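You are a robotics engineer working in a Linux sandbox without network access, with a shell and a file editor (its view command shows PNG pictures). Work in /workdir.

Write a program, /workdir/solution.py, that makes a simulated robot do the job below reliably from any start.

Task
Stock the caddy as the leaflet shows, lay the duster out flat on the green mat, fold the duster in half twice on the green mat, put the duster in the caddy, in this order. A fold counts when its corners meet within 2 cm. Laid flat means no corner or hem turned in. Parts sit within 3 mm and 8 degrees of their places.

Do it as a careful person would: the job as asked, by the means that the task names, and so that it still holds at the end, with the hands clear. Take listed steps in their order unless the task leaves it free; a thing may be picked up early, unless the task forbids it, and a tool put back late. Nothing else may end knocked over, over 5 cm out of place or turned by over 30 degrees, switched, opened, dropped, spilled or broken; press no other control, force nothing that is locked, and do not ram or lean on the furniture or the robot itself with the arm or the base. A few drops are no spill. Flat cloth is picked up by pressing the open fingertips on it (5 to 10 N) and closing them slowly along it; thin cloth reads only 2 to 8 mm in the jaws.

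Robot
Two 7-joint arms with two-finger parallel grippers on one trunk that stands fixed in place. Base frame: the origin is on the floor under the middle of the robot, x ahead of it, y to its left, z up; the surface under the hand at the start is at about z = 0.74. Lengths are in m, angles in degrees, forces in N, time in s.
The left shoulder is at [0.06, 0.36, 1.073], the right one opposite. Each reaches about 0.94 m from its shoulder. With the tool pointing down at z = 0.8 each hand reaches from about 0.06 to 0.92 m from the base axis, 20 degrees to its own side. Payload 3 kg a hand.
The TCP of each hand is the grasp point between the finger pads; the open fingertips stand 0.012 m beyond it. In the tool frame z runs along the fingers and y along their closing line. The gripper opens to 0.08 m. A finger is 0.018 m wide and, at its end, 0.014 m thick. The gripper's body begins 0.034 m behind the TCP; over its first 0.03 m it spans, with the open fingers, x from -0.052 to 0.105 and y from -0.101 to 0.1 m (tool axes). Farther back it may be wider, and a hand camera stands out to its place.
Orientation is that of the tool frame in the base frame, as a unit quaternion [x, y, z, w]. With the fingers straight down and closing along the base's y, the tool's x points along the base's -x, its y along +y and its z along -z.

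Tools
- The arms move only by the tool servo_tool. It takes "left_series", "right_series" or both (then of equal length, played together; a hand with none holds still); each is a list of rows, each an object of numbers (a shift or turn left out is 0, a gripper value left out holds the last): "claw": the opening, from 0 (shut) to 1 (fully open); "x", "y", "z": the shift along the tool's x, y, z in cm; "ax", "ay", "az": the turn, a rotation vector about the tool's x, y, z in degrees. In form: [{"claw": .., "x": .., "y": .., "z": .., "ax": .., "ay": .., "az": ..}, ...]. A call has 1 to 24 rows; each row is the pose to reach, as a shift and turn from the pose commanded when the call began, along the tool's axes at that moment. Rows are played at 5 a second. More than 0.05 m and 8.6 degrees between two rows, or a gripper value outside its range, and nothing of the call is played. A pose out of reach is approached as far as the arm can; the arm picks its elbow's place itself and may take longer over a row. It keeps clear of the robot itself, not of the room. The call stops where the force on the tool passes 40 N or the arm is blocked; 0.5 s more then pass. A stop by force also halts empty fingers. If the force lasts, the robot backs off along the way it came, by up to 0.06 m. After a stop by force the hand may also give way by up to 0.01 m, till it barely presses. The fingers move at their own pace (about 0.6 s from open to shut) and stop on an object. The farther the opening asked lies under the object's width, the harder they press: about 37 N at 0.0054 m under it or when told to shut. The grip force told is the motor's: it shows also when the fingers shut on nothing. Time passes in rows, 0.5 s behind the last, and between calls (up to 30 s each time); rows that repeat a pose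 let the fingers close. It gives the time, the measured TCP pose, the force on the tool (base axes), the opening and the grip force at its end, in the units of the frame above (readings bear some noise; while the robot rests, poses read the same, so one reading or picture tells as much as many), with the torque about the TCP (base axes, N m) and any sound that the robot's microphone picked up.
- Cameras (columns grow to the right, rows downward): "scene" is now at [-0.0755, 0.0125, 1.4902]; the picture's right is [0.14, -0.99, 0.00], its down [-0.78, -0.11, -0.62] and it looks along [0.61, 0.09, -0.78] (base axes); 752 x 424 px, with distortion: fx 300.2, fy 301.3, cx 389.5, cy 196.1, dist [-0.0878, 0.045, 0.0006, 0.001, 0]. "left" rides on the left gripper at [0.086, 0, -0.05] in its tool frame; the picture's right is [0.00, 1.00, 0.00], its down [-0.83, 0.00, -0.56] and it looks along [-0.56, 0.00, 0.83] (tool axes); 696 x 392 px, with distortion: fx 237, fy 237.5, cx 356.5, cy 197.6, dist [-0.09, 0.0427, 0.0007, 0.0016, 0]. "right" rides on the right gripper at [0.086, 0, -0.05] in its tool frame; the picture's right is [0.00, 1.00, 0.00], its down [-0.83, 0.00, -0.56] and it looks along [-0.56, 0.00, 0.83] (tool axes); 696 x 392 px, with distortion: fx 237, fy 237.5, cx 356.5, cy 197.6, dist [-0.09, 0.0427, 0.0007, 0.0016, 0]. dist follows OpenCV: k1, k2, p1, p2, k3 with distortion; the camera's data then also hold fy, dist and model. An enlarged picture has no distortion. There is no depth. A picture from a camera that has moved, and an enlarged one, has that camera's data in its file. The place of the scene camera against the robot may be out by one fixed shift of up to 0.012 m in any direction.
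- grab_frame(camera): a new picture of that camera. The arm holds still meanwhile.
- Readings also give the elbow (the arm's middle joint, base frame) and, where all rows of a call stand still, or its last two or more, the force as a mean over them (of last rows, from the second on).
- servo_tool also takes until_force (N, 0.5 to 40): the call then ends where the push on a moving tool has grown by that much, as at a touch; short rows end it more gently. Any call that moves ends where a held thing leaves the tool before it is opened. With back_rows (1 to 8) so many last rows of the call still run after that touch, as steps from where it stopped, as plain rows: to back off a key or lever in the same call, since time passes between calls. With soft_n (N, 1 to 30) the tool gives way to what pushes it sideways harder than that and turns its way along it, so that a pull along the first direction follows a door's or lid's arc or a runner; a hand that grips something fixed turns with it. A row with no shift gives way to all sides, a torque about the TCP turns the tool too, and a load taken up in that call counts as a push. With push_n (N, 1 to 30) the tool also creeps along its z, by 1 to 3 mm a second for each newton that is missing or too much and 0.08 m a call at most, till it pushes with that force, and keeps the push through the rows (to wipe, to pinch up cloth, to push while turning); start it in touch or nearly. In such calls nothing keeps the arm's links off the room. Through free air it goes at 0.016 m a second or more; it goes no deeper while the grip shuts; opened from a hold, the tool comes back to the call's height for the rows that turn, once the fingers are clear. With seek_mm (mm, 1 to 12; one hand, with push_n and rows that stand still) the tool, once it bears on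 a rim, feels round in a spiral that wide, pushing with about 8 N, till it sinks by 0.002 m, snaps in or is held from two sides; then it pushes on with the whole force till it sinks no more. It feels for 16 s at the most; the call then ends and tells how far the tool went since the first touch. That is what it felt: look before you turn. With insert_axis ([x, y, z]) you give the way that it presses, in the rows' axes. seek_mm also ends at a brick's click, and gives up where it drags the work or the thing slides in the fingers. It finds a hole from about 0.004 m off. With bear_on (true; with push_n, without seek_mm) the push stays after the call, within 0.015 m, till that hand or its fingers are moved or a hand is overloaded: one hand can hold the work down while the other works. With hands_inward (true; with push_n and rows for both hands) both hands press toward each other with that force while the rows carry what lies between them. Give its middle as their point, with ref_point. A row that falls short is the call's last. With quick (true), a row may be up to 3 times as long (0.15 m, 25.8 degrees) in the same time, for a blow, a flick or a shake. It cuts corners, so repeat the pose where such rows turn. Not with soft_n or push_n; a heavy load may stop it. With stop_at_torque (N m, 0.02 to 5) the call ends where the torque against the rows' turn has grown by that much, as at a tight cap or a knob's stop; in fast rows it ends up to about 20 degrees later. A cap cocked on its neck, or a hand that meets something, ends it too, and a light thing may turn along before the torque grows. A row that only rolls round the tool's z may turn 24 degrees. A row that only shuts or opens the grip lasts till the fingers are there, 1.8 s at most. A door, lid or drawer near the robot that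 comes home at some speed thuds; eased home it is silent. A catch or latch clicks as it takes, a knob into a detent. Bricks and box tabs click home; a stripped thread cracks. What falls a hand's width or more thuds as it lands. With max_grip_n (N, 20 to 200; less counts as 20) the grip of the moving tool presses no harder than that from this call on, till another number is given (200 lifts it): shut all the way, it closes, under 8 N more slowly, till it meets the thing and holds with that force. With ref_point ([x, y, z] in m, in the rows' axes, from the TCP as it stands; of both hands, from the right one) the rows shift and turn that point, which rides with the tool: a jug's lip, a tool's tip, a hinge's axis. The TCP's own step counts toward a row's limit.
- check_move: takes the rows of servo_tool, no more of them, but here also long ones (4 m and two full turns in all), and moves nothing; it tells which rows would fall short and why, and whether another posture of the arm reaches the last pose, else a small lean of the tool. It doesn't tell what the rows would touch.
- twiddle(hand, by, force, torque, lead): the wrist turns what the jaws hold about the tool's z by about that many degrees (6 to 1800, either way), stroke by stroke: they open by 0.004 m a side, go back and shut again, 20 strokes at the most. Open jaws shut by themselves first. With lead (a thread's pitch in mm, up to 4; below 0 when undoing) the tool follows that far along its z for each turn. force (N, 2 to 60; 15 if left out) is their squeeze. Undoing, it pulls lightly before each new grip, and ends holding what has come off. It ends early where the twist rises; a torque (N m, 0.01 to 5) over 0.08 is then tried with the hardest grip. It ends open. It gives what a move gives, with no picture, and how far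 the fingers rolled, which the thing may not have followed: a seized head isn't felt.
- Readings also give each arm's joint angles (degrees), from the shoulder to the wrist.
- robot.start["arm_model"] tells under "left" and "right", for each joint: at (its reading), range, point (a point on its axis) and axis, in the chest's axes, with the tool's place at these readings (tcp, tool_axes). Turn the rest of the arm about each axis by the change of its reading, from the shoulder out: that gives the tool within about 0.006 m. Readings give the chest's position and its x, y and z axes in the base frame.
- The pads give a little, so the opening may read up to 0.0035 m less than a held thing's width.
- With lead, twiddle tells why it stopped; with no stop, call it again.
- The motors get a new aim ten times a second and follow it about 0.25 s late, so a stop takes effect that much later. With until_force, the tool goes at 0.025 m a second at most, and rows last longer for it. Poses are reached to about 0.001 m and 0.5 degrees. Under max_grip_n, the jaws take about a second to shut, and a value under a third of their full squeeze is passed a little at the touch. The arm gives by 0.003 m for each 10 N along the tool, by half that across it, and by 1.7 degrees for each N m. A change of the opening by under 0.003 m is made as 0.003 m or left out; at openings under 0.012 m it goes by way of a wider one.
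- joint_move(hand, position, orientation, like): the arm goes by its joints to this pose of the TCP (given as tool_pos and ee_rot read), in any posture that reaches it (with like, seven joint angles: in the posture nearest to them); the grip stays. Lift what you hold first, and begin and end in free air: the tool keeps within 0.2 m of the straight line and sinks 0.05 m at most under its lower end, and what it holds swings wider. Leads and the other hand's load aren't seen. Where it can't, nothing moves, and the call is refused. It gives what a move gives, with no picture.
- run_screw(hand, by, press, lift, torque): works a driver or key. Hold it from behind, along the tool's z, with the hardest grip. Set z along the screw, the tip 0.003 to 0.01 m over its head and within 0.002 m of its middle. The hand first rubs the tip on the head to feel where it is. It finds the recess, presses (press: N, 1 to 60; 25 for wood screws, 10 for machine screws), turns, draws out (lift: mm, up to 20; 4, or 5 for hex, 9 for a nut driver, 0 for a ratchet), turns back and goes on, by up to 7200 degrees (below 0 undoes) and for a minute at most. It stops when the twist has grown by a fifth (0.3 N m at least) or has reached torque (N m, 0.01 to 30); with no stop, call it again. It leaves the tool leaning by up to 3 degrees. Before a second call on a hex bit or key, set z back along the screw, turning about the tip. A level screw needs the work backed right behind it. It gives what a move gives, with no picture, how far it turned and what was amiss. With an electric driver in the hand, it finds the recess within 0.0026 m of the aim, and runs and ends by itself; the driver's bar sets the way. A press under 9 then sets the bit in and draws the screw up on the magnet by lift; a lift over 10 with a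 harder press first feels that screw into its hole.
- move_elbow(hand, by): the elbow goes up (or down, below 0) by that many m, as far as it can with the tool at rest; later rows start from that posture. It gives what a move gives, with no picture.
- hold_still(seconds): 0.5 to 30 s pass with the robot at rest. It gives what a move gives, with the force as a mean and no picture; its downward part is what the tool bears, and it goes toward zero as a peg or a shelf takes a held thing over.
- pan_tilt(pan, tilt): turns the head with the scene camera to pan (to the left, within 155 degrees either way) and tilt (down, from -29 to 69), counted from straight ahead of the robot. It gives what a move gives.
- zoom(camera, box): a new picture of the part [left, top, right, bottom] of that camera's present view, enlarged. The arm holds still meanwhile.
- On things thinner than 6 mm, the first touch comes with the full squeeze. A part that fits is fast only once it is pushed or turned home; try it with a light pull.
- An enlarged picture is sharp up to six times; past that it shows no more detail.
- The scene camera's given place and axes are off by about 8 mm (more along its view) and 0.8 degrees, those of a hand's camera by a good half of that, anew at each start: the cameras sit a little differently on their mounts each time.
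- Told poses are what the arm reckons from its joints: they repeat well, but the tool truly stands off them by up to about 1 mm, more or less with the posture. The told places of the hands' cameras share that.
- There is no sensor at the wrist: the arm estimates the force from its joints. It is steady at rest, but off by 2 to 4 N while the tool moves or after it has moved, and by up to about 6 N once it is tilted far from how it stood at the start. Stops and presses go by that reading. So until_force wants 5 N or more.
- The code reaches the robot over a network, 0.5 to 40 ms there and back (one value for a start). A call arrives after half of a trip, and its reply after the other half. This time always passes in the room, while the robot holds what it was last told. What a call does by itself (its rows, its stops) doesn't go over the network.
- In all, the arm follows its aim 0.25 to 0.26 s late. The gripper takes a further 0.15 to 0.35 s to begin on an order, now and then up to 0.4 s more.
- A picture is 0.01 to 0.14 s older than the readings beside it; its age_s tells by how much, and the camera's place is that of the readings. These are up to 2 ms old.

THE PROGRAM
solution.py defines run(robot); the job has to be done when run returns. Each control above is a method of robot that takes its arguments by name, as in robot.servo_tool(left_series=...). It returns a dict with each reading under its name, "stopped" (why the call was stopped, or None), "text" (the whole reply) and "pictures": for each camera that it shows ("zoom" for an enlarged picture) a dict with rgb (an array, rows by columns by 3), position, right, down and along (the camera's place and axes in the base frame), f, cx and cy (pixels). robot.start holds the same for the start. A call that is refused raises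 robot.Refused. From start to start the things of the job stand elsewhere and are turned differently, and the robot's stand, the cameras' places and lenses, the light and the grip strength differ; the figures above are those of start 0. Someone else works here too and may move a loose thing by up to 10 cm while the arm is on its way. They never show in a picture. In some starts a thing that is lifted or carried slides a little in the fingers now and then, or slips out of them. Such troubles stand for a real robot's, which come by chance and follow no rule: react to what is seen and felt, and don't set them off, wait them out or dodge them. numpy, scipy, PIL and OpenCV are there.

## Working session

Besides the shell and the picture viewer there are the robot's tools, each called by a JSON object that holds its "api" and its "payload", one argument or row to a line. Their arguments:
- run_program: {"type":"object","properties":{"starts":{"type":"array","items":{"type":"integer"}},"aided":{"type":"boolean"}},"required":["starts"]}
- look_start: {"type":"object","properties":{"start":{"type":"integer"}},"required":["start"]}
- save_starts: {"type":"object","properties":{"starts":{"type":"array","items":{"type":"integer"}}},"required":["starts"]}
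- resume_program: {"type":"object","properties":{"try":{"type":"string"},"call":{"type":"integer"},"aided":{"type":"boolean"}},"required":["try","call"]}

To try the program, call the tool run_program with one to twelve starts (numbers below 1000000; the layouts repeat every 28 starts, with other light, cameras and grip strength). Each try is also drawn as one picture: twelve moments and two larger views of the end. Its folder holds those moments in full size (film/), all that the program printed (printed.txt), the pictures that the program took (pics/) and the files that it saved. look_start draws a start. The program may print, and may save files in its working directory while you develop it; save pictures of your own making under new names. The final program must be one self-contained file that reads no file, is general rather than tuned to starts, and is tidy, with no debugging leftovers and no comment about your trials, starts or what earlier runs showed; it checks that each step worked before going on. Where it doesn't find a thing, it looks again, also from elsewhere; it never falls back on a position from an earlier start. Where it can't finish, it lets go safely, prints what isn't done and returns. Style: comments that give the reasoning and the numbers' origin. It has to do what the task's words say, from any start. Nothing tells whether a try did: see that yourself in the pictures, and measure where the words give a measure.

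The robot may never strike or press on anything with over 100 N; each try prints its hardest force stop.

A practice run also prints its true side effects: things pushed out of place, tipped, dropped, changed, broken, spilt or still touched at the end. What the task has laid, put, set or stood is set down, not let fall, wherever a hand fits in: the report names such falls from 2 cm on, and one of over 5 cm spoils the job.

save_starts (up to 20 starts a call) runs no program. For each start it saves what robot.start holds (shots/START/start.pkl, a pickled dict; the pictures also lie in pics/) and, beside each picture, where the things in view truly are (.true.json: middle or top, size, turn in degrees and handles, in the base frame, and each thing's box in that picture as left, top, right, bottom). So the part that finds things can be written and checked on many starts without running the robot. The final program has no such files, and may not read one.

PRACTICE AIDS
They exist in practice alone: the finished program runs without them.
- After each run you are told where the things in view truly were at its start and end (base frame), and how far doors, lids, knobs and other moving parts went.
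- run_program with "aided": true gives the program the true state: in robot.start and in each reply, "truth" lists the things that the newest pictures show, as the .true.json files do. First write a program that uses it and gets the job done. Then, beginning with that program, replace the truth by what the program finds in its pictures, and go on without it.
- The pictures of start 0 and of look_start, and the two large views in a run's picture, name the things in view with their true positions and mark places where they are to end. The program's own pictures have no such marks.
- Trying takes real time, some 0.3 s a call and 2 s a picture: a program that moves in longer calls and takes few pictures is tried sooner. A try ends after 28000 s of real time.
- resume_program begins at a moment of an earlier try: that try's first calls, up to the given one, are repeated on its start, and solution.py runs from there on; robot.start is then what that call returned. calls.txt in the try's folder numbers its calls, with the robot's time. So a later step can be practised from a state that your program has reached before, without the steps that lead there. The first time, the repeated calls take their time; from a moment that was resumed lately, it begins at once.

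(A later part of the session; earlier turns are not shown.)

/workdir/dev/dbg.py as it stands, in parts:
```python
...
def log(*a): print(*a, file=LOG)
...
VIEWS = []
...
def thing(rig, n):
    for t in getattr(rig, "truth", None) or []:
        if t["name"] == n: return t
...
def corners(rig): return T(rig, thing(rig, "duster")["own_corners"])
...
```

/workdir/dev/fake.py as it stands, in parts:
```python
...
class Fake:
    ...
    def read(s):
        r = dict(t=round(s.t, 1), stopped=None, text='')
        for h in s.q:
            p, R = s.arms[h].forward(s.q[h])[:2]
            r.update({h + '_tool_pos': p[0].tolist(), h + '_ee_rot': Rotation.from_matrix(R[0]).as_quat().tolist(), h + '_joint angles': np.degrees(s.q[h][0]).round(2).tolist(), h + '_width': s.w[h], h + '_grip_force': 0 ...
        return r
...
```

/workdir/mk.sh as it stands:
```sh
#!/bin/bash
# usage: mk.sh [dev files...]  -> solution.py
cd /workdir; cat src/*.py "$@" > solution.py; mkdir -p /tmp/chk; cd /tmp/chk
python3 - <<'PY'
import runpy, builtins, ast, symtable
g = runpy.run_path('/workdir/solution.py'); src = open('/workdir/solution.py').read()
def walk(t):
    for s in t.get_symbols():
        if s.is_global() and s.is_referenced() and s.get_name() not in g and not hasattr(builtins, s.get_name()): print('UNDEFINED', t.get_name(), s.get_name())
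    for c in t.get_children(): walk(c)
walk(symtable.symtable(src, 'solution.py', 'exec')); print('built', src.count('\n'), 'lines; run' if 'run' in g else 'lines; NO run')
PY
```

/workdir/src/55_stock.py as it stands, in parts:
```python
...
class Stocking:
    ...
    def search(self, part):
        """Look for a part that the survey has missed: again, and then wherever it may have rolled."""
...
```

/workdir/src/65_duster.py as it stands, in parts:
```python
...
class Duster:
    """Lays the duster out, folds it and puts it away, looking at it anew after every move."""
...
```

```bash
cd /workdir; for d in runs/*_start4 runs/*_start32 runs/*_start60; do [ -f $d/log.txt ] && echo $d $(wc -l < $d/log.txt) $(grep -c "meet the other" $d/log.txt) $(grep -c FLAT $d/log.txt); done; f=$(ls -d runs/*_start4 runs/*_start32 runs/*_start60 2>/dev/null | sort | tail -1); echo $f; cut -c1-260 $f/log.txt | grep -v "tips\|truth" | tail -90
```

```text
runs/021_start4 7 0 0
runs/023_start4 475 0 0
runs/024_start4 249 0 0
runs/027_start4 125 0 0
runs/047_start4 137 8 0
runs/066_start4 0 0 0
runs/067_start4 160 15 0
runs/071_start4 131 4 1
runs/075_start4 211 16 0
runs/075_start4
        plan 2 span 0.193->0.323 SQUARE cost 5.7 (258, [0.0, 0.009], 12.4) cpu 4.2
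        pinch right True w 7.4 z 17.1 F [ 1. -1.  9.] open 31
   call 257 servo_tool | left hand out of reach, approached as far as the arm can: row 4 (row 4: the arm would meet the other arm; short by 0.005 m and 0.0 degrees) [('left', [-28.0, 48.0, 15.0], [-0.0, -1.0, 0.0])]
        model gap 0.038 [([-28.0, 48.0, 15.0], [57.4, 74.5, 1.2, 45.1, 0.4, 59.3, 34.2]), ([161.0, -33.0, 17.0], [-17.7, 30.4, 1.2, 131.3, 2.4, 19.1, -29.2])]
        pinch left True w 1.7 z 15.2 F [ 1. -1.  2.] open 31
 688.0 call 258 take True [('right', [160.0, -33.0], 'slide', 7.4), ('left', [-22.0, 34.0], 'slide', 1.7)]
   call 260 servo_tool | stopped in row 13 (left hand): the force on the tool changed by as much as was asked; the commanded pose now lies on the row's line, as far along as t [('left', [-79.0, 205.0, 310.0], [4.0, -1.0, 0.0]), ('right', [150.0, 157.0, 310.0],
        let go span 0.219 [('right', 1.8, [88.0, -102.0, 48.0]), ('left', 1.7, [-125.0, -56.0, 46.0])]
 724.9 call 271 LOOK area 0.812 mid [-2. 10.] sides [218. 201. 252. 228.] short [ 1.  0. 11. 13.] real 1185
        plan 2 span 0.182->0.186 SQUARE cost 12.0 (258, [0.0, 0.009], 12.4) cpu 4.5
        plan 2 span 0.201->0.208 SQUARE cost 6.1 (258, [0.0, 0.009], 12.4) cpu 4.5
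        pinch right True w 2.3 z 15.9 F [ 0. -3.  6.] open 33
        pinch left True w 6.9 z 16.9 F [-1.  1.  4.] open 33
 772.5 call 284 take True [('right', [113.0, 44.0], 'slide', 2.3), ('left', [-71.0, 127.0], 'slide', 6.9)]
   call 285 servo_tool | left hand out of reach, approached as far as the arm can: row 14 (row 14: the arm would meet the other arm; short by 0.01 m and 1.0 degrees) [('left', [-65.0, 167.0, 265.0], [-0.0, -1.0, -2.0]), ('right', [128.0, 116.0, 274.0], [-1.0, 
        model gap 0.032 [([-65.0, 167.0, 265.0], [13.2, 55.5, 62.2, 69.7, -47.7, 80.7, 7.7]), ([128.0, 116.0, 274.0], [-24.4, 8.9, 23.6, 116.9, -4.2, 55.0, 63.3])]
   call 288 servo_tool | left hand out of reach, approached as far as the arm can: row 11 (row 11: the arm would meet the other arm; short by 0.015 m and 0.0 degrees) [('left', [-86.0, 101.0, 192.0], [-1.0, 0.0, 0.0]), ('right', [114.0, 45.0, 185.0], [1.0, -1.
        model gap 0.044 [([-86.0, 101.0, 192.0], [15.4, 57.9, 60.3, 78.6, -50.5, 72.0, 21.7]), ([114.0, 45.0, 185.0], [-26.6, 8.0, 20.4, 133.0, -4.9, 39.6, 53.9])]
        let go span 0.209 [('right', 2.2, [114.0, 45.0, 185.0]), ('left', 2.0, [-86.0, 101.0, 192.0])]
   call 292 servo_tool | left hand out of reach, approached as far as the arm can: row 5 (row 5: the arm would meet the other arm; short by 0.004 m and 0.0 degrees) [('left', [-95.0, 59.0, 161.0], [0.0, 1.0, 0.0]), ('right', [105.0, -1.0, 154.0], [2.0, -1.0, -
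        model gap 0.045 [([-95.0, 59.0, 161.0], [28.1, 50.8, 42.4, 80.4, -35.8, 62.7, 19.3]), ([105.0, -1.0, 154.0], [-71.5, 13.3, 60.1, 139.9, -20.9, 35.1, 61.9])]
 807.1 call 298 LOOK area 0.434 mid [22. 99.] sides [261. 101. 219. 135.] short [11.  9.  3.  1.] real 1342
        plan 2 span 0.207->0.323 SQUARE cost 6.1 (258, [0.0, 0.009], 12.4) cpu 4.8
        pinch right True w 1.8 z 16.2 F [ 1. -1.  6.] open 31
        pinch left True w 8.2 z 15.8 F [-1.  0.  3.] open 28
 848.8 call 310 take True [('right', [150.0, 105.0], 'slide', 1.8), ('left', [-49.0, 162.0], 'slide', 8.2)]
   call 311 servo_tool | stopped in row 5 (left hand): the held thing left the tool; the commanded pose is now the measured one [('left', [-50.0, 165.0, 80.0], [1.0, -1.0, 0.0]), ('right', [150.0, 109.0, 80.0], [2.0, -1.0, 0.0])]
        let go span 0.235 [('right', 1.8, [165.0, 104.0, 19.0]), ('left', 0.0, [-63.0, 162.0, 19.0])]
 864.6 call 319 LOOK area 0.451 mid [ 38. 103.] sides [283.  99. 184. 169.] short [19. 19.  1.  2.] real 1459
        plan 2 span 0.233->0.323 SQUARE cost 6.6 (258, [0.0, 0.009], 12.4) cpu 4.6
        pinch right True w 1.7 z 17.0 F [-0. -1.  6.] open 28
        pinch left True w 5.9 z 15.8 F [ 1. -2.  3.] open 31
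 918.7 call 334 take True [('right', [155.0, 107.0], 'slide', 1.7), ('left', [-77.0, 85.0], 'slide', 5.9)]
        let go span 0.218 [('right', 1.7, [88.0, -102.0, 50.0]), ('left', 2.1, [-125.0, -56.0, 47.0])]
 957.8 call 349 LOOK area 0.394 mid [ -8. -11.] sides [272. 171. 109. 139.] short [ 2.  0. 13. 29.] real 1648
        plan 1 span 0.000->0.000 KITE cost 0.0 (150, [0.0, 0.0], 0.0) cpu 1.3
        pinch right True w 2.1 z 15.6 F [ 1. -2.  3.] open 31
 972.9 call 355 take True [('right', [28.0, 60.0], 'slide', 2.1)]
        let go  [('right', 2.0, [-130.0, 76.0, 20.0])]
 994.8 call 365 LOOK area 0.724 mid [ -7. -19.] sides [244. 139. 261. 271.] short [ 2. 26. 11. 28.] real 1739
        plan 2 span 0.281->0.323 TRI cost 0.0 (60, [0.04, -0.02], 5.5) cpu 2.6
        pinch right True w 2.1 z 15.5 F [ 1. -0.  4.] open 31
        pinch left True w 2.1 z 15.1 F [ 1. -0. -0.] open 31
1033.0 call 377 take True [('right', [119.0, -70.0], 'slide', 2.1), ('left', [-121.0, 76.0], 'slide', 2.1)]
        let go span 0.308 [('right', 2.1, [217.0, -20.0, 22.0]), ('left', 2.1, [-50.0, 133.0, 21.0])]
1060.8 call 388 LOOK area 0.588 mid [59. 16.] sides [313. 187. 269. 318.] short [ 4. 75. 16. 75.] real 1885
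        plan 2 span 0.209->0.323 SQUARE cost 5.7 (258, [0.0, 0.009], 12.4) cpu 4.4
        pinch right True w 1.8 z 15.7 F [ 0. -1.  4.] open 31
        pinch left True w 2.0 z 15.1 F [-0. -2. -1.] open 31
1097.8 call 401 take True [('right', [10.0, -74.0], 'slide', 1.8), ('left', [-29.0, 131.0], 'slide', 2.0)]
   call 404 servo_tool | stopped in row 7 (left hand): the force on the tool changed by as much as was asked; the commanded pose now lies on the row's line, as far along as th [('left', [-74.0, 203.0, 312.0], [3.0, -1.0, -1.0]), ('right', [146.0, 157.0, 311.0]
   call 405 servo_tool | left hand out of reach, approached as far as the arm can: row 14 (row 14: the arm would meet the other arm; short by 0.012 m and 0.0 degrees) [('left', [-103.0, 51.0, 163.0], [1.0, 0.0, -1.0]), ('right', [108.0, -6.0, 159.0], [1.0, -0.
        model gap 0.045 [([-103.0, 51.0, 163.0], [53.9, 40.9, 7.0, 83.8, -5.3, 55.9, 5.6]), ([108.0, -6.0, 159.0], [-8.4, 5.7, -2.1, 140.5, -0.1, 33.8, 46.5])]
        let go span 0.219 [('right', 1.8, [108.0, -6.0, 159.0]), ('left', 2.0, [-103.0, 51.0, 163.0])]
   call 409 servo_tool | left hand out of reach, approached as far as the arm can: row 5 (row 5: the arm would meet the other arm; short by 0.014 m and 0.0 degrees) [('left', [-110.0, 17.0, 132.0], [1.0, 1.0, -1.0]), ('right', [98.0, -52.0, 129.0], [2.0, -2.0,
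        model gap 0.044 [([-110.0, 17.0, 132.0], [56.4, 43.8, 7.3, 83.5, -6.0, 53.2, 8.7]), ([98.0, -52.0, 129.0], [-10.6, 5.6, -3.9, 147.2, 0.3, 27.2, 42.1])]
   call 410 servo_tool | left hand out of reach, approached as far as the arm can: row 3 (row 3: the arm would meet the other arm; short by 0.013 m and 0.0 degrees) [('left', [-111.0, 9.0, 154.0], [1.0, 0.0, -1.0]), ('right', [97.0, -54.0, 162.0], [2.0, -1.0, 
        model gap 0.042 [([-111.0, 9.0, 154.0], [56.8, 42.2, 7.6, 82.9, -5.9, 55.4, 9.2]), ([97.0, -54.0, 162.0], [-10.6, 0.3, -4.2, 147.1, -0.5, 32.5, 42.5])]
   call 411 servo_tool | left hand out of reach, approached as far as the arm can: row 1 (row 1: the arm would meet the other arm; short by 0.011 m and 0.0 degrees) [('left', [-112.0, 10.0, 165.0], [1.0, -1.0, -2.0])]
        model gap 0.040 [([-112.0, 10.0, 165.0], [56.7, 41.3, 7.7, 82.8, -5.8, 56.4, 9.2]), ([97.0, -54.0, 162.0], [-10.6, 0.4, -4.2, 147.1, -0.4, 32.5, 42.5])]
1133.0 call 418 LOOK area 0.520 mid [12. 77.] sides [270. 185. 260.  76.] short [ 2. 25.  6. 14.] real 2023
        plan 2 span 0.209->0.323 SQUARE cost 6.1 (258, [0.0, 0.009], 12.4) cpu 4.5
        pinch right True w 2.0 z 15.7 F [ 3. -0.  4.] open 28
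        pinch left True w 8.8 z 15.0 F [ 2. -1.  2.] open 31
1177.7 call 430 take True [('right', [107.0, 108.0], 'slide', 1.8), ('left', [-99.0, 146.0], 'slide', 8.8)]
   call 431 servo_tool | left hand out of reach, approached as far as the arm can: row 6 (row 6: the arm would meet the other arm; short by 0.024 m and 1.0 degrees) [('left', [-96.0, 150.0, 97.0], [0.0, -0.0, -2.0]), ('right', [109.0, 112.0, 119.0], [1.0, -1.0
        model gap 0.033 [([-96.0, 150.0, 97.0], [50.2, 44.3, 1.4, 88.1, -0.4, 47.5, 45.9]), ([109.0, 112.0, 119.0], [0.6, 20.9, -1.0, 125.1, 0.0, 34.4, -25.5])]
   call 435 servo_tool | stopped in row 24 (left hand): the force on the tool changed by as much as was asked; the commanded pose now lies on the row's line, as far along as t [('left', [-70.0, 202.0, 310.0], [3.0, -2.0, -1.0]), ('right', [141.0, 158.0, 310.0]
   call 436 servo_tool | left hand out of reach, approached as far as the arm can: row 12 (row 12: the arm would meet the other arm; short by 0.012 m and 0.0 degrees) [('left', [-95.0, 84.0, 182.0], [5.0, -1.0, 0.0]), ('right', [114.0, 28.0, 177.0], [-4.0, 0.0
        model gap 0.044 [([-95.0, 84.0, 182.0], [31.7, 44.4, 33.4, 82.6, -26.4, 60.8, 13.4]), ([114.0, 28.0, 177.0], [5.7, 7.0, -13.3, 135.6, 2.4, 37.4, 47.9])]
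        let go span 0.216 [('right', 1.8, [114.0, 28.0, 177.0]), ('left', 2.2, [-95.0, 84.0, 182.0])]
   call 440 servo_tool | left hand out of reach, approached as far as the arm can: row 3 (row 3: the arm would meet the other arm; short by 0.011 m and 0.0 degrees) [('left', [-99.0, 62.0, 163.0], [-0.0, -0.0, -1.0]), ('right', [109.0, 5.0, 147.0], [0.0, -1.0,
        model gap 0.039 [([-99.0, 62.0, 163.0], [11.2, 83.1, 87.4, 78.8, -82.8, 88.9, 32.6]), ([109.0, 5.0, 147.0], [4.6, 8.4, -13.8, 139.6, 3.4, 32.0, 45.5])]
   call 442 servo_tool | left hand out of reach, approached as far as the arm can: row 1 (row 1: the arm would meet the other arm; short by 0.007 m and 0.0 degrees) [('left', [-106.0, 35.0, 206.0], [0.0, -0.0, -3.0])]
        model gap 0.040 [([-106.0, 35.0, 206.0], [13.6, 79.5, 89.0, 77.7, -79.6, 90.9, 34.3]), ([104.0, -22.0, 187.0], [3.6, 0.2, -15.4, 142.6, -0.2, 37.0, 45.8])]
   call 443 joint_move | refused: it found no way there; nothing moved []
1232.8 call 450 LOOK area 0.465 mid [35. 62.] sides [314.  97. 223. 170.] short [51. 20. 29.  4.] real 2252
        plan 1 span 0.000->0.000 KITE cost 0.1 (150, [0.0, 0.0], 0.0) cpu 1.3
        pinch right True w 2.0 z 16.2 F [ 1. -2.  8.] open 28
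1250.2 call 457 take True [('right', [-12.0, 132.0], 'slide', 2.0)]
        let go  [('right', 2.0, [-131.0, 75.0, 22.0])]
1272.6 call 467 LOOK area 0.451 mid [-22. -22.] sides [141. 214. 150. 369.] short [29. 58. 17. 40.] real 2348
        plan 2 span 0.292->0.323 TRI cost 1.0 (285, [0.0, 0.0], 5.0) cpu 1.5
        pinch right True w 1.7 z 15.6 F [ 1. -2.  6.] open 31
        pinch left True w 1.6 z 15.3 F [ 1. -0.  2.] open 31
1307.1 call 479 take True [('right', [68.0, -132.0], 'slide', 1.7), ('left', [-133.0, 80.0], 'slide', 1.6)]
        let go span 0.309 [('right', 1.6, [170.0, -44.0, 20.0]), ('left', 1.6, [-128.0, -125.0, 21.0])]
1339.1 call 492 LOOK area 0.558 mid [ 15. -32.] sides [346. 194. 115. 190.] short [ 2. 15. 20. 12.] real 2518
UNFINISHED the duster won't lie flat
real 2518
```

```bash
cd /workdir; ls runs/085_start28 | head -20; cat runs/085_start28/printed.txt | head; grep -il "someone\|moved by" runs/*/*.txt | head; cat src/55_stock.py
```

```text
calls.txt
film
film.png
log.txt
pics
printed.txt
solution.py
t01.jpg
t02.jpg
t03.jpg
t04.jpg
t05.jpg
t06.jpg
t07.jpg
t08.jpg
t09.jpg
t10.jpg
t11.jpg
t12.jpg
t13.jpg
stocking failed: skipped


# ------------------------------------------------------------------------ stocking the caddy

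class Stocking:
    """Puts the parts in their holes one after the other, and keeps track of where they all are."""

    FIELD = np.array([0.04, 0.37]), np.array([0.24, 0.19])   # middle and half size of the caddy's part of the table
    SURE, PLAIN = 0.3, 0.45                                  # scores of find_part: the least that is believed, and one beyond doubt
    SLIDE = 0.025                                            # how far a part can slide down the pads and still be held
    HOME = 0.015                                             # a part that is this deep in its hole drops the rest of the way
    CARRY = 0.1                                              # m/s: slow enough for a part that slips to land on its foot

    def __init__(self, rig, hand):
        self.rig, self.hand = rig, hand
        self.caddy, self.places, self.seated = None, {}, []
        self.held = None    # the part in the hand, in the tool's frame
        self.grips = None   # the tool's axes and the posture for taking that part, and for putting it in
        self.duds = []      # what has looked faintly like a part and has turned out to be none
        self.failed = []    # the tool's poses with which a part couldn't be seen or gripped

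    def run(self):
        self.survey()
        for _ in range(30):
            if not self.empty():
                return
            part = self.empty()[0]
            if part.name not in self.places:
                self.search(part)
            expected = self.places[part.name]
            placed = self.approach(expected)
            if placed is None:
                self.distrust(expected)
                done = self.forget(part)
            elif not placed.upright():
                done = self.stand_up(placed)
            elif placed.sunk > 0.01 and length(placed.foot[:2] - self.caddy.hole(part)[:2]) < 0.004:
                done = self.check_seat(part)
            else:
                done = self.take(placed) and self.insert(part) and self.check_seat(part)
            if not done:
                self.survey()
        raise Unfinished("the %s won't go into its hole" % self.empty()[0].name)

    # What is where.

    def empty(self):
        return [part for part in PARTS if part not in self.seated]

    def note(self, placed):
        self.places[placed.part.name] = placed
        self.rig.solids.update(placed.solids())

    def forget(self, part):
        self.places.pop(part.name, None)
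        for i in range(len(part.sections)):
            self.rig.solids.pop((part.name, i), None)

    def distrust(self, placed):
        if placed.score < self.PLAIN and not placed.upright():
            self.duds.append(placed)

    def others(self, part):
        """The solids in which the part can't be."""
        places = [placed for placed in self.places.values() if placed.part != part] + [dud for dud in self.duds if dud.part == part]
        return [solid for placed in places for solid in placed.solids().values()]

    def set_caddy(self, caddy):
        self.caddy = caddy
        self.rig.solids.update(caddy.solids())
        for part in self.seated:
            self.note(Placed(part, at(caddy.hole(part), FELT), spin(caddy.turn), RIM - FELT))

    def look_over(self, middle, half):
        """Wide and enlarged views of a field from three sides, since parts hide each other."""
        wide, enlarged = [], []
        corners = [at(middle + half * [x, y], z) for x in (-1, 1) for y in (-1, 1) for z in (0, 0.09)]
        for side in (-90, 180, 90):
            wide.append(look_from(self.rig, [self.hand], at(middle, 0.02), 0.42, side + np.arange(-30, 31, 15), (0, 10), FULL_OPENING))
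            enlarged.append(self.rig.zoom(wide[-1], corners))
        return wide, enlarged

    def best_place(self, part, views, middle, half):
        """Upright if it is plainly seen so; else upright or fallen, whichever fits better."""
        placed = find_part(part, views, self.caddy, middle, half, self.others(part))
        if placed.score < 0.6:
            fallen = find_part(part, views, self.caddy, middle, half, self.others(part), fallen=True)
            placed = fallen if fallen.score > 1.15 * placed.score else placed
        return placed if placed.score > self.SURE else None

    def survey(self):
        rig = self.rig
        wide, enlarged = self.look_over(self.FIELD[0], self.FIELD[1] - 0.03)
        rig.solids["leaflet"] = leaflet_in(wide) or rig.solids["leaflet"]
        self.set_caddy(locate_caddy(rig, self.hand, wide, self.empty()))
        # A part that has been stood on the mat is out of these views, and keeps its place.
        sought = [part for part in self.empty() if part.name not in self.places or self.places[part.name].foot[1] > MAT_HALF[1]]
        for part in sought:
            self.forget(part)
        for part in sought:
            placed = self.best_place(part, enlarged, *self.FIELD)
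            if placed:
                self.note(placed)
        rig.solids.pop("unseen", None)

    def follow_caddy(self):
        """Look whether the caddy, with no empty hole left to measure it by, has been moved."""
        view = look_from(self.rig, [self.hand], at(self.caddy.middle, 0), 0.42, opening=FULL_OPENING)
        caddy = caddy_in([view])
        if caddy and (length(caddy.middle - self.caddy.middle) > 0.008 or abs(caddy.turn - self.caddy.turn) > 4):
            self.set_caddy(caddy)

    def search(self, part):
        """Look for a part that the survey has missed: again, and then wherever it may have rolled."""
        found, half = [], np.array([0.2, 0.18])
        for middle in np.array([[0, 0.02], [-0.08, 0.4], [0.16, 0.38], [0.28, 0.05], [0, 0.62]]):
            found += filter(None, [self.best_place(part, self.look_over(middle, half - 0.03)[1], middle, half)])
            if found and found[-1].score > self.PLAIN:
                break
        if not found:
            raise Unfinished("the %s can't be found" % part.name)
        self.note(max(found, key=lambda placed: placed.score))

    # Taking a part.

    @staticmethod
    def gape(part, room=0.007):
        return 2 * (girth(part) + room)

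    def repeats(self, poses, within):
        """How often each of the poses has failed before, give or take this many degrees."""
        return np.array([sum(length(p - q) < 0.012 and angle_between(R, S) < within for q, S in self.failed) for p, R in poses])

    def plan(self, placed):
        """The tool's axes for taking an upright part and for putting it in, with a posture for each."""
        rig, part, best = self.rig, placed.part, None
        own = [(part.name, i) for i in range(len(part.sections))]
        grip, seat = placed.point(part.grip), at(self.caddy.hole(part), FELT + part.grip)
        takes = heading(placed.axes[:, 0]) + np.arange(0, 360, 90 if part.square else 15)
        # The camera goes on the side of the empty holes, from where it sees into the hole.
        puts = self.caddy.turn + np.arange(-180, 1, 90 if part.square else 15)
        for lean in (0, -10, 10, -18, 18, -25, 25):
            take, q_take = rig.weigh(self.hand, [[(grip + rise * UP, downward(side, lean)) for rise in (0.07, 0.015, 0)] for side in takes],
                                     self.gape(part), own + list(self.caddy.solids()))
            put, q_put = rig.weigh(self.hand, [[(seat + rise * UP, downward(side, lean)) for rise in (0.05, 0.015, 0)] for side in puts],
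                                   self.gape(part, 0.004), own + list(self.caddy.solids()))
            # Seen across the table's near edge, a part doesn't stand out from the floor and the robot.
            doubts = 3 * self.repeats([(grip, downward(side, lean)) for side in takes], 35) + 1.5 * (grip[0] - 0.07 * np.cos(np.radians(takes)) < TABLE[0, 0])
            cost = (take + doubts)[:, None] + put + 0.2 * np.abs(q_take[:, None, 0, 6] - q_put[:, 0, 6]) + 0.04 * abs(lean) + (abs(lean) > 20)
            cost += 20 * ((take[:, None] > 10) + (put > 10))
            i, j = np.unravel_index(np.argmin(cost), cost.shape)
            if best is None or cost[i, j] < best[0]:
                best = cost[i, j], (downward(takes[i], lean), q_take[i, 0]), (downward(puts[j], lean), q_put[j, 0])
        return best[1:]

    def approach(self, placed):
        """Measure the part from just above it. It may have been moved meanwhile, and so may its
        neighbours; then the hand goes on to where it is now. None if it isn't to be seen there."""
        rig, part = self.rig, placed.part
        for _ in range(4):
            if placed.upright():
                (R, posture), _ = self.grips = self.plan(placed)
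                rig.travel(self.hand, (placed.point(stature(part)) - 0.05 * R[:, 2], R), posture, opening=self.gape(part))
                view = rig.look(self.hand)
            else:
                view = look_from(rig, [self.hand], placed.point(stature(part) / 2), 0.2, opening=FULL_OPENING)
            seen = self.best_place(part, [rig.zoom(view, placed.hull(0.02))], placed.point(stature(part) / 2)[:2], np.full(2, 0.03))
            if seen is None or seen.score < self.PLAIN or seen.upright() != placed.upright():
                wider = self.best_place(part, [view], placed.foot[:2], np.full(2, 0.12))
                seen = wider if seen is None or (wider and wider.score > seen.score) else seen
            if seen is None or (seen.score < self.PLAIN and placed.upright() and not seen.upright()):
                self.failed.append((placed.point(part.grip), rig.pose(self.hand)[1]))
                return None
            self.note(seen)
            settled = length(seen.foot - placed.foot) < 0.008 and seen.upright() == placed.upright()
            for neighbour in self.empty()[1:]:
                near = find_part(neighbour, [view], self.caddy, seen.foot[:2], np.full(2, 0.07), self.others(neighbour))
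                known = self.places.get(neighbour.name)
                if near.score > 0.55 and (known is None or length(near.foot - known.foot) > 0.012):
                    self.note(near)
                    settled = False
            placed = seen
            if settled:
                return placed
        return None

    def holds(self, part):
        """The pads give by up to 3.5 mm, and the thinnest place that is gripped is a cap."""
        return self.rig.opening(self.hand) > 2 * part.sections[-1][2] - 0.0045

    def grasp(self, placed, pose, width):
        """Close the fingers on the part at this pose, lift it clear of the caddy and keep hold of it."""
        rig, hand, part = self.rig, self.hand, placed.part
        above = at(pose[0], max(pose[0][2] + 0.03, placed.hull()[:, 2].max() + TIP + 0.012))
        stopped = rig.glide({hand: [(above, pose[1])]}, 0.15, width + 0.014) or rig.glide({hand: [pose]}, 0.025, ease=1, until_force=12)
        if stopped or not rig.reached(hand, pose, 0.008):
            self.failed.append(pose)
            return self.let_go(part)
        rig.set_opening([hand], 0, 6)
        if not self.holds(part) or rig.opening(hand) > width + 0.003:
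            self.failed.append(pose)
            self.distrust(placed)
            return self.let_go(part)
        self.forget(part)
        p, R = rig.pose(hand)
        # The fingers centre the part between them.
        self.held = Placed(part, placed.foot + R[:, 1] * (R[:, 1] @ (p - placed.foot)), placed.axes).moved((p, R), (np.zeros(3), np.eye(3)))
        rig.loads[hand] = np.r_[self.held.hull(), self.held.hull() - self.SLIDE * R[2]]
        rig.glide({hand: [(p + (max(placed.sunk, 0) + 0.03) * UP, R)]}, self.CARRY)
        return self.holds(part) or self.let_go(part)

    def take(self, placed):
        R = self.grips[0][0]
        if placed.part.square:
            R = spin(wrap(heading(placed.axes[:, 0]) - heading(R[:, 0]), 90)) @ R
        return self.grasp(placed, (placed.point(placed.part.grip), R), 2 * girth(placed.part))

    def let_go(self, part, room=0.004):
        """Open a little, so as not to touch the neighbours, and rise. Always False."""
        rig, hand = self.rig, self.hand
        rig.set_opening([hand], min(max(self.gape(part, room), rig.opening(hand) + 0.005), FULL_OPENING), 5)
        rig.loads[hand] = np.zeros((0, 3))
        p, R = rig.pose(hand)
        rig.glide({hand: [(at(p, max(p[2] + 0.02, 0.14)), R)]}, 0.15)
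        return False

    # Putting it in.

    def in_hand(self):
        return self.held.moved((np.zeros(3), np.eye(3)), self.rig.pose(self.hand))

    def tool_for(self, foot):
        """The tool's pose at which the held part stands upright with its foot there."""
        held, (p, R) = self.in_hand(), self.rig.pose(self.hand)
        turn = Rotation.align_vectors([UP], [held.axes[:, 2]])[0].as_matrix()
        if held.part.square:
            turn = spin(wrap(self.caddy.turn - heading(turn @ held.axes[:, 0]), 90)) @ turn
        return foot + turn @ (p - held.foot), turn @ R

    def measure(self, part, doubt):
        """Find the held part and its hole in one picture, so that the camera's errors cancel."""
        rig, hand = self.rig, self.hand
        expected, hole = self.in_hand(), self.caddy.hole(part)
        wide = rig.look(hand)
        view = rig.zoom(wide, np.r_[expected.hull(0.01), hole + 0.04 * level_grid([0, 0], 1, 0, 1).reshape(-1, 3)])
        opening, view.opening = view.opening, FULL_OPENING   # the part hides the fingers, not they the part
        held = find_in_hand(expected, view, rig.pose(hand)[1], doubt)
        self.held = held.moved(rig.pose(hand), (np.zeros(3), np.eye(3)))
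        view.opening = opening
        caddy = refine_caddy(self.caddy, view, self.empty(), lambda points: held.covers(view, points))
        if caddy:
            self.set_caddy(caddy)
        return caddy is not None

    def insert(self, part):
        rig, hand = self.rig, self.hand
        for _ in range(3):
            R, posture = self.grips[1]
            rig.travel(hand, (self.caddy.hole(part) + (self.SLIDE + 0.005) * UP - R @ self.held.foot, R), posture, speed=self.CARRY)
            if not self.holds(part):
                return self.let_go(part)
            if self.measure(part, 0.002):
                break
            # The caddy isn't where it stood: find it again, and plan anew for that place.
            self.set_caddy(locate_caddy(rig, hand, [], self.empty()))
            self.grips = self.grips[0], self.replan(part)
        # Errors lie mostly along the camera's line of sight, so later tries are staggered that way.
        for nudge in (0, 0, 0.002, -0.002):
            rig.glide({hand: [self.tool_for(self.caddy.hole(part) + 0.007 * UP)]}, 0.05)
            if not self.holds(part):
                return self.let_go(part)
            self.measure(part, 0.001)
            foot = self.caddy.hole(part) + nudge * at(unit(rig.pose(hand)[1][:2, 0]), 0)
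            rig.glide({hand: [self.tool_for(foot + 0.003 * UP)]}, 0.05, ease=1, rest=1)
            rig.glide({hand: [self.tool_for(at(foot, FELT - 0.003))]}, 0.012, ease=1, until_force=6)
            if self.holds(part) and self.depth() < self.HOME:
                down = rig.pose(hand)[1].T @ -UP
                if self.depth() < 0.005:
                    # It stands on the rim, which tells how high its foot is in the hand.
                    self.held.foot -= 0.7 * self.depth() * down
                rig.call("servo_tool", **{hand + "_series": [{}] * 2}, push_n=8, seek_mm=3, insert_axis=down.tolist())
            if not self.holds(part) or self.depth() >= self.HOME:
                done = self.holds(part)
                self.let_go(part)
                return done
            p, R = rig.pose(hand)
            rig.glide({hand: [(p + (self.depth() + 0.004) * UP, R)]}, 0.05)
        self.put_down(part)
        return False

    def depth(self):
        return RIM - self.in_hand().foot[2]

    def replan(self, part):
        """The tool's axes and posture for putting the held part into its hole, at the lean it has."""
        lean = math.degrees(math.asin(self.held.axes[0, 2]))
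        turns = [downward(side, lean) for side in self.caddy.turn + np.arange(-180, 1, 90 if part.square else 15)]
        seat = at(self.caddy.hole(part), FELT + part.grip)
        cost, q = self.rig.weigh(self.hand, [[(seat + rise * UP, R) for rise in (0.05, 0)] for R in turns], self.gape(part, 0.004),
                                 list(self.caddy.solids()))
        return turns[np.argmin(cost)], q[np.argmin(cost), 0]

    def check_seat(self, part):
        """See that the part stands in its hole, all the way down."""
        rig = self.rig
        expected = Placed(part, at(self.caddy.hole(part), FELT), spin(self.caddy.turn), RIM - FELT)
        view = rig.zoom(rig.look(self.hand), expected.hull(0.01))
        fitted = fit_part(expected, [view], np.diag([0.002, 0.002, 0.002, 0, 0, 0])[:3])
        if fitted.score < 0.5 or length(fitted.foot - expected.foot) > 0.005:
            return False
        self.seated.append(part)
        self.set_caddy(self.caddy)
        return True

    # A part that has fallen over or is held badly is stood on the mat, and taken anew from there.

    def put_down(self, part):
        rig, hand = self.rig, self.hand
        foot = np.array([-0.05, 0.08, MAT_TOP])
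        p, R = self.tool_for(foot)
        rig.travel(hand, (p + 0.03 * UP, R), speed=self.CARRY)
        self.set_on_foot(part, foot)

    def set_on_foot(self, part, foot):
        """Lower the held part till it touches, open, and draw the fingers back along themselves."""
        rig, hand = self.rig, self.hand
        if not self.holds(part):
            return self.let_go(part)
        rig.glide({hand: [self.tool_for(foot + 0.012 * UP)]}, 0.05)
        rig.glide({hand: [self.tool_for(foot - 0.008 * UP)]}, 0.012, ease=1, until_force=5)
        self.note(Placed(part, at(self.in_hand().foot, foot[2]), spin(heading(rig.pose(hand)[1][:, 1]))))
        rig.set_opening([hand], self.gape(part, 0.015), 5)
        rig.loads[hand] = np.zeros((0, 3))
        p, R = rig.pose(hand)
        back = p - 0.05 * R[:, 2]
        rig.glide({hand: [(back, R), (at(back, 0.18), R), (at(back, 0.2), downward(heading(R[:, 1]) + 90))]}, 0.15)
        return True

    @staticmethod
    def tipping_grips(placed):
        """Grips on a fallen part after which a quarter turn of the hand stands it up: across it, with
        the camera at its top end and the fingers pointing a little towards its foot. The plug, 0.052
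        out and 0.045 back, then comes to be lowest, and has to stay above the foot."""
        heights, side = placed.part.sections[0][1] * np.array([0.8, 0.95, 0.65]), heading(placed.axes[:, 2])
        return [(placed.point(height), downward(side, -lean)) for height, lean in itertools.product(heights, (15, 22, 8))
                if height + way(lean) @ [-0.052, 0.045] > 0.001]

    def pick_up(self, placed):
        """Take a fallen part from above, so that it can be stood up if there is room for that. If not, as
        by a wall, any grip across it or from end to end will do. Returns the grip's kind, or False."""
        rig, part, side = self.rig, placed.part, heading(placed.axes[:, 2])
        options = [(p, R, 2 * girth(part), "tipping", 0) for p, R in self.tipping_grips(placed)]
        for share, lean, off in itertools.product((0.65, 0.45, 0.95, 0.25), (0, -18, 18, 30), (0, 180)):
            options.append((placed.point(share * part.sections[0][1]), downward(side + off, lean), 2 * girth(part), "across", 4))
        if stature(part) < FULL_OPENING - 0.005:
            for aside, lean, off in itertools.product((0, -0.005, 0.005), (0, -15, 15, -28, 28), (-90, 90)):
                options.append((placed.point(stature(part) / 2) + at(aside * way(side + 90), 0), downward(side + off, lean), stature(part), "along", 120 * stature(part)))
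        lowest = self.caddy.floor(placed.point(stature(part) / 2)) + 0.0165
        paths = [[(at(p, max(p[2], lowest)) + rise * UP, R) for rise in (0.06, 0.02, 0)] for p, R, *_ in options]
        ignore = [(part.name, i) for i in range(len(part.sections))] + ["left bench"]
        costs, postures = np.zeros(len(options)), np.zeros((len(options), 3, 7))
        for width in {option[2] for option in options}:
            mine = [i for i, option in enumerate(options) if option[2] == width]
            costs[mine], postures[mine] = rig.weigh(self.hand, [paths[i] for i in mine], min(width + 0.014, FULL_OPENING), ignore)
        costs += 20 * (costs > 9) + 25 * self.repeats([path[-1] for path in paths], 20) + 0.01 * np.arange(len(costs))
        best = np.argmin(costs + [option[4] for option in options])
        _, _, width, kind, _ = options[best]
        rig.travel(self.hand, paths[best][0], postures[best, 0], opening=width + 0.014)
        return self.grasp(placed, paths[best][-1], width) and kind

    def stand_up(self, placed):
        """Tip the hand up by a quarter turn, till it points nearly level and the part is upright. A part
        that can't be gripped for that is first laid on the mat, turned so that it can."""
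        rig, hand, part, arm = self.rig, self.hand, placed.part, self.rig.arms[self.hand]
        kind = self.pick_up(placed)
        if not kind:
            return False
        paths, R = [], rig.pose(hand)[1]
        for x, y, turn in itertools.product((-0.09, 0, 0.09), (0.08, -0.02), range(0, 360, 20)):
            turns = [spin(turn) @ R @ spin(tip, [0, 1, 0]) for tip in ((0, 30, 60, 90) if kind == "tipping" else (0,))]
            lowest = (self.held.hull() @ turns[-1].T)[:, 2].min()
            paths.append([(np.array([x, y, 0.13]), S) for S in turns] + [(np.array([x, y, MAT_TOP - lowest]), turns[-1])])
        cost, q = rig.weigh(hand, paths, self.gape(part, 0.015))
        cost += 300 * np.maximum(0, 0.015 - (arm.balls(q[:, -1])[:, 8:, 2] - arm.RADII[8:]).min(1))
        if kind != "tipping":
            cost += rig.weigh(hand, [self.tipping_grips(self.held.moved((np.zeros(3), np.eye(3)), path[-1]))[:1] for path in paths])[0]
        best = np.argmin(cost + rig.effort(hand, q[:, 0]))
        path = paths[best]
        rig.travel(hand, path[0], q[best, 0], speed=self.CARRY)
        if not self.holds(part):
            return self.let_go(part)
        rig.glide({hand: path[:-1] + [(path[-1][0] + 0.02 * UP, path[-1][1])]}, self.CARRY)
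        if kind == "tipping":
            return self.set_on_foot(part, at(self.in_hand().foot, MAT_TOP))
        rig.glide({hand: [(path[-1][0] - 0.004 * UP, path[-1][1])]}, 0.012, ease=1, until_force=5)
        self.note(self.in_hand())
        self.let_go(part)
        return True
```

```bash
cd /workdir; cat dev/f1.py; python3 - <<'EOF'
import re,glob,numpy as np
for d in sorted(glob.glob('runs/08[0-5]_start*')+glob.glob('runs/07[6-9]_start*')):
    try: L=open(d+'/log.txt').read().split('\n')
    except: continue
    for i,l in enumerate(L):
        if l.startswith('FOLD1') and 'ironed' not in l:
            j=max(k for k in range(i) if 'plan fold' in L[k])
            blk=L[j:i]
            p=[re.sub(r'\s+',' ',x)[7:] for x in blk if 'pinch' in x]
            lg=[re.findall(r"\('(\w+)', ([\d.]+)",x) for x in blk if 'let go' in x]
            look=[x for x in blk if 'LOOK' in x]
            if not look: continue
            sides=sorted(float(v) for v in re.search(r'sides \[(.*?)\]',look[-1]).group(1).split())
            print(d[5:].ljust(12),'BAD ' if sides[1]>=133 or sides[1]-sides[0]>=11 else '    ',sides[:2],[x.replace(' True','').replace(' open 44','') for x in p],[w for _,w in lg[-1]] if lg else '')
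EOF
```

```text
import sys,re,glob,ast,numpy as np
for run in sys.argv[1:]:
    for d in sorted(glob.glob('runs/%s_start*' % run), key=lambda s: int(s.split('start')[1])):
        try: L=open(d+'/log.txt').read().split('\n')
        except: continue
        for i,l in enumerate(L):
            if l.startswith('FOLD1'):
                j=max(k for k in range(i) if 'LOOK area' in L[k]); m=re.search(r'(\[\[.*\]\]) gaps',L[j+1])
                if not m: continue
                K=np.array(ast.literal_eval(m.group(1)),float); u=np.array([float(x) for x in re.findall(r'-?\d*\.\d*',l.split('[')[1])]); v=np.array([-u[1],u[0]])
                o=np.argsort(K[:,:2]@v); out=[]
                for a,b in (o[:2],o[2:]):
                    if K[a,2]>K[b,2]: a,b=b,a
                    D=K[b]-K[a]; out.append('(%3d,%3d,z%2d)'%(D[:2]@u,D[:2]@v,K[b,2]))
                nxt=[x for x in L[i+1:] if x.startswith('RESULT') and ('pat' in x or 'press' in x or 'NOT' in x)][:1]
                print(d[5:].ljust(12),*out,re.search(r'area [\d.]+',L[j]).group(0),re.search(r'sides.*\]',L[j]).group(0),'|',nxt[0][7:75] if nxt else '')
079_start0        [127.0, 127.0] ['left w 2.0 z 15.0 F [-1. -1. 5.]', 'right w 1.8 z 15.6 F [-8. -1. 11.]'] ['2.0', '1.8']
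079_start11       [129.0, 130.0] ['right w 2.0 z 15.4 F [2. 0. 5.]', 'left w 2.0 z 15.6 F [1. 1. 1.]'] ['2.0', '2.0']
079_start14       [126.0, 128.0] ['left w 1.8 z 15.5 F [-1. -1. 9.]', 'right w 1.9 z 15.2 F [3. 2. 0.]'] ['1.8', '1.9']
079_start15       [125.0, 127.0] ['left w 1.9 z 15.5 F [ 0. -0. 1.]', 'right w 2.1 z 15.7 F [-0. 2. 3.]'] ['1.9', '2.1']
079_start2        [125.0, 128.0] ['right w 8.7 z 15.4 F [-3. 2. 5.]', 'left w 2.0 z 15.3 F [-9. -0. 22.]'] ['8.6', '2.0']
079_start20       [129.0, 129.0] ['right w 2.0 z 15.4 F [-0. 2. 5.]', 'left w 1.6 z 15.8 F [-0. -2. 1.]'] ['2.0', '1.6']
079_start23       [129.0, 129.0] ['right w 1.9 z 15.6 F [ 1. -1. 7.]', 'left w 1.8 z 15.3 F [2. 2. 1.]'] ['1.9', '1.8']
079_start3        [123.0, 128.0] ['right w 5.6 z 15.8 F [-1. 1. 5.]', 'left w 2.0 z 16.0 F [-0. -1. 1.]'] ['2.0', '2.0']
079_start5        [125.0, 128.0] ['left w 2.0 z 15.7 F [2. 0. 2.]', 'right w 1.6 z 15.8 F [-1. -0. 4.]'] ['2.0', '1.6']
079_start7        [126.0, 128.0] ['left w 2.0 z 16.1 F [-1. -1. 5.]', 'right w 2.0 z 15.1 F [-5. -2. 12.]'] ['2.0', '2.0']
079_start9        [126.0, 128.0] ['right w 1.9 z 15.3 F [-1. 1. 4.]', 'left w 1.5 z 15.5 F [-6. 3. 18.]'] ['1.9', '1.5']
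080_start10       [126.0, 128.0] ['right w 1.9 z 15.6 F [-1. -0. 5.]', 'left w 1.9 z 15.4 F [-2. 1. 11.]'] ['1.5', '1.9']
080_start12  BAD  [124.0, 135.0] ['left w 2.2 z 15.4 F [-1. -1. 4.]', 'right w 1.9 z 15.6 F [-3. -0. 0.]'] ['2.2', '1.9']
080_start14       [127.0, 130.0] ['right w 1.8 z 15.2 F [-0. 1. 3.]', 'left w 1.9 z 15.7 F [ 2. -2. 6.]'] ['1.8', '1.9']
080_start16       [127.0, 130.0] ['left w 1.9 z 15.9 F [ 1. -2. 2.]', 'right w 1.9 z 15.7 F [-1. 0. 2.]'] ['1.9', '1.9']
080_start21       [127.0, 128.0] ['left w 1.8 z 16.3 F [-0. 1. 0.]', 'right w 1.8 z 15.8 F [3. 2. 5.]'] ['1.8', '1.8']
080_start25       [124.0, 126.0] ['right w 2.3 z 15.3 F [-0. -0. 3.]', 'left w 1.9 z 15.6 F [-4. 3. 19.]'] ['1.9', '1.9']
080_start8        [128.0, 128.0] ['right w 1.9 z 15.4 F [1. 1. 4.]', 'left w 1.9 z 15.5 F [ 1. -2. 1.]'] ['1.9', '1.9']
081_start31       [128.0, 130.0] ['right w 1.9 z 15.7 F [ 1. -0. 6.]', 'left w 2.3 z 16.0 F [ 0. 0. -0.]'] ['1.9', '2.3']
081_start36       [125.0, 126.0] ['right w 1.9 z 15.4 F [-2. 0. 5.]', 'left w 2.2 z 15.5 F [-7. -0. 18.]'] ['1.9', '2.2']
081_start38       [128.0, 129.0] ['right w 2.0 z 15.6 F [-1. -1. 1.]', 'left w 1.8 z 16.0 F [-2. 1. 11.]'] ['2.0', '1.8']
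081_start40       [126.0, 129.0] ['right w 1.6 z 16.1 F [-1. 0. -0.]', 'left w 1.6 z 15.7 F [-1. 0. 1.]'] ['1.6', '1.6']
081_start49       [128.0, 129.0] ['right w 2.2 z 16.3 F [1. 1. 0.]', 'left w 1.9 z 15.5 F [-1. -1. 5.]'] ['2.2', '1.9']
082_start56       [123.0, 127.0] ['left w 1.9 z 15.9 F [0. 0. 6.]', 'right w 1.9 z 15.6 F [-1. 0. 1.]'] ['1.9', '1.9']
082_start57       [127.0, 128.0] ['left w 2.2 z 15.7 F [-5. 0. 13.]', 'right w 1.9 z 16.7 F [ 0. -2. 1.]'] ['2.2', '1.9']
082_start57       [120.0, 129.0] ['right w 1.9 z 15.4 F [-1. -1. 4.]', 'left w 1.9 z 16.9 F [ 1. -2. -1.]'] ['1.9', '1.9']
082_start70       [126.0, 128.0] ['left w 2.0 z 15.4 F [-4. 6. 21.]', 'right w 1.7 z 15.9 F [-0. -0. 2.]'] ['2.0', '1.7']
082_start71       [125.0, 126.0] ['left w 2.2 z 15.9 F [ 0. -0. -1.]', 'right w 1.9 z 15.4 F [1. 1. 3.]'] ['2.2', '1.9']
082_start76       [126.0, 127.0] ['right w 1.9 z 15.6 F [1. 1. 5.]', 'left w 1.9 z 15.9 F [-1. -1. 0.]'] ['1.9', '1.9']
084_start31       [127.0, 130.0] ['right w 1.9 z 15.8 F [ 3. -1. 5.]', 'left w 1.9 z 16.3 F [-1. 0. 1.]'] ['1.9', '1.9']
084_start36       [128.0, 129.0] ['left w 2.2 z 15.4 F [-4. 1. 10.]', 'right w 1.9 z 16.4 F [-0. -1. -0.]'] ['2.2', '1.9']
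084_start38       [127.0, 129.0] ['right w 2.0 z 15.6 F [ 1. -2. 2.]', 'left w 1.8 z 16.0 F [ 0. -1. 4.]'] ['2.0', '1.8']
084_start40       [126.0, 130.0] ['right w 1.8 z 15.9 F [0. 1. 7.]', 'left w 1.8 z 15.5 F [-1. 0. 3.]'] ['1.8', '1.8']
084_start53       [128.0, 129.0] ['right w 1.9 z 15.5 F [-1. -2. 6.]', 'left w 2.1 z 15.4 F [-3. -0. 11.]'] ['1.9', '2.1']
084_start57       [121.0, 128.0] ['left w 2.2 z 15.7 F [ 0. -2. 1.]', 'right w 1.9 z 15.5 F [-0. -1. 4.]'] ['2.2', '1.9']
084_start71       [127.0, 129.0] ['right w 2.2 z 15.2 F [-0. 0. 3.]', 'left w 1.9 z 15.4 F [-1. -0. 2.]'] ['2.2', '1.9']
084_start76       [126.0, 129.0] ['right w 1.9 z 15.7 F [0. 1. 5.]', 'left w 1.9 z 16.5 F [ 1. 0. -2.]'] ['1.9', '1.9']
085_start28       [127.0, 129.0] ['right w 1.8 z 16.6 F [-1. 1. -0.]', 'left w 1.8 z 15.5 F [-2. -2. 4.]'] ['1.8', '1.8']
085_start31       [127.0, 129.0] ['right w 1.9 z 15.6 F [ 1. -1. 5.]', 'left w 1.9 z 16.1 F [0. 0. 1.]'] ['1.9', '1.9']
085_start31       [124.0, 130.0] ['left w 2.3 z 16.1 F [-0. 0. -0.]', 'right w 1.5 z 15.8 F [-0. -1. 4.]'] ['2.3', '1.5']
085_start34       [127.0, 130.0] ['right w 1.8 z 15.7 F [-1. 0. 0.]', 'left w 1.8 z 15.6 F [-1. -1. 7.]'] ['1.8', '1.8']
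085_start37       [126.0, 129.0] ['right w 1.8 z 15.5 F [-2. 1. 1.]', 'left w 1.8 z 16.5 F [-0. 0. -1.]'] ['1.8', '1.8']
085_start38       [128.0, 129.0] ['left w 1.8 z 16.0 F [ 0. -1. 2.]', 'right w 2.0 z 15.7 F [ 1. -1. 2.]'] ['1.8', '2.0']
085_start39       [124.0, 131.0] ['left w 1.6 z 15.9 F [-2. -1. 2.]', 'right w 2.0 z 15.7 F [-0. 1. 1.]'] ['1.6', '2.0']
085_start42  BAD  [124.0, 138.0] ['left w 6.4 z 15.8 F [0. 1. 8.]', 'right w 1.9 z 15.7 F [1. 1. 3.]'] ['1.8', '2.0']
085_start42       [124.0, 127.0] ['left w 1.9 z 15.9 F [-2. 0. 9.]', 'right w 2.1 z 15.6 F [-1. -0. 4.]'] ['1.9', '2.1']
085_start44  BAD  [119.0, 133.0] ['right w 1.9 z 15.6 F [-1. -1. 2.]', 'left w 2.1 z 15.7 F [-0. -1. 3.]'] ['1.9', '2.1']
085_start47  BAD  [124.0, 137.0] ['left w 2.2 z 15.3 F [ 0. -1. 1.]', 'right w 2.0 z 15.6 F [2. 1. 3.]'] ['2.2', '2.0']
085_start54  BAD  [121.0, 140.0] ['right w 2.1 z 15.2 F [-3. 1. 3.]', 'left w 2.1 z 15.6 F [-0. 2. 5.]'] ['2.1', '2.1']
085_start55       [127.0, 130.0] ['left w 2.1 z 15.5 F [1. 1. 3.]', 'right w 1.8 z 15.8 F [-1. -1. 1.]'] ['2.1', '1.8']
```

```bash
cd /workdir; cat > dev/w5.py <<'EOF'

_cg = Duster.corner_gap
def cg(self):
    r = _cg(self); VIEWS[-1]["creases"] = (*self.creases, self.shape.corners[np.argmin(self.shape.corners @ sum(self.creases))])
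    VIEWS[-1]["tag"] = ("tray" if self.shape.middle[1] > 0.2 else "mat") + " oblique"
    K = corners(self.rig) if thing(self.rig, "duster") else np.zeros((4, 3))
    log("RESULT corner gap est %.1f true %.1f" % (1000 * r, 1000 * np.linalg.norm(K[:, None] - K, axis=2).max()), "t %.0f" % self.rig.last["t"]); return r
Duster.corner_gap = cg
_hv = Duster.halved
def hv(self):
    r = _hv(self); log("RESULT halved", r, (self.shape.lengths * 1000).round()); return r
Duster.halved = hv
_pa = Duster.put_away
def pa(self):
    r = _pa(self); log("RESULT put away", r, "t %.0f" % self.rig.last["t"], "moves", self.moves); return r
Duster.put_away = pa
EOF
echo "cap=1600" > dev/variants.txt; ./mk.sh dev/dbg.py dev/k0.py dev/s5.py dev/w1.py dev/w2.py dev/w5.py; cat dev/t52.py
```

```text
UNDEFINED top side
UNDEFINED top x
UNDEFINED top y
UNDEFINED top p
built 2604 lines; run
src=open('/workdir/dev/t20.py').read().split("for n in map")[0]; exec(src)
os.chdir('/tmp')
for n in map(int,sys.argv[1:]):
    F,rig,s=setup2(n); d=Duster(rig,s); rig.n=0; d.has_cloth=lambda h: True; s.follow_caddy=lambda: None
    K=np.array([[-1,-1],[1,-1],[1,1],[-1,1]])
    if hasattr(S,'LAST'): S.LAST.update(im=np.zeros((300,300,3),np.uint8),K=np.random.rand(4,3))
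    S.thing=lambda *a: dict(own_corners=np.random.rand(4,3),lies_open=1,top_z=1)
    def look(e):
        c=d.creases
        d.shape=poly(K*.1275) if not c else poly(K*[.064,.1275]@np.array([c[0],leftward(c[0])])) if len(c)==1 else poly(K*.064@np.array(c)+([-.03,.31] if e[1]>.2 else 0))
        if not c: d.shape.shortfalls[1]=0.008
        return d.shape
    d.look=look; d.run(); print(n,'done',F.t,F.short[:3])
    # fallen parts
    s.seated=PARTS[:3]; [s.forget(p) for p in PARTS]; s.set_caddy(s.caddy); s.holds=lambda p:True
    for part,foot,dirn in ((PARTS[4],[0.0,0.3,0.018],20),(PARTS[4],[0.069,0.3,0.018],90),(PARTS[3],[0.06,0.25,0.0165],180),(PARTS[5],[-0.02,0.25,0.0135],0),(PARTS[5],[0.1,0.43,0.0075],170)):
        pl=Placed(part,foot,lying(dirn)); s.note(pl); rig.opening=lambda h:0.01; r=s.stand_up(pl); q=s.places.get(part.name); print(r,q and (q.foot.round(3),q.upright()),F.t,F.short[:3]); s.forget(part)
```

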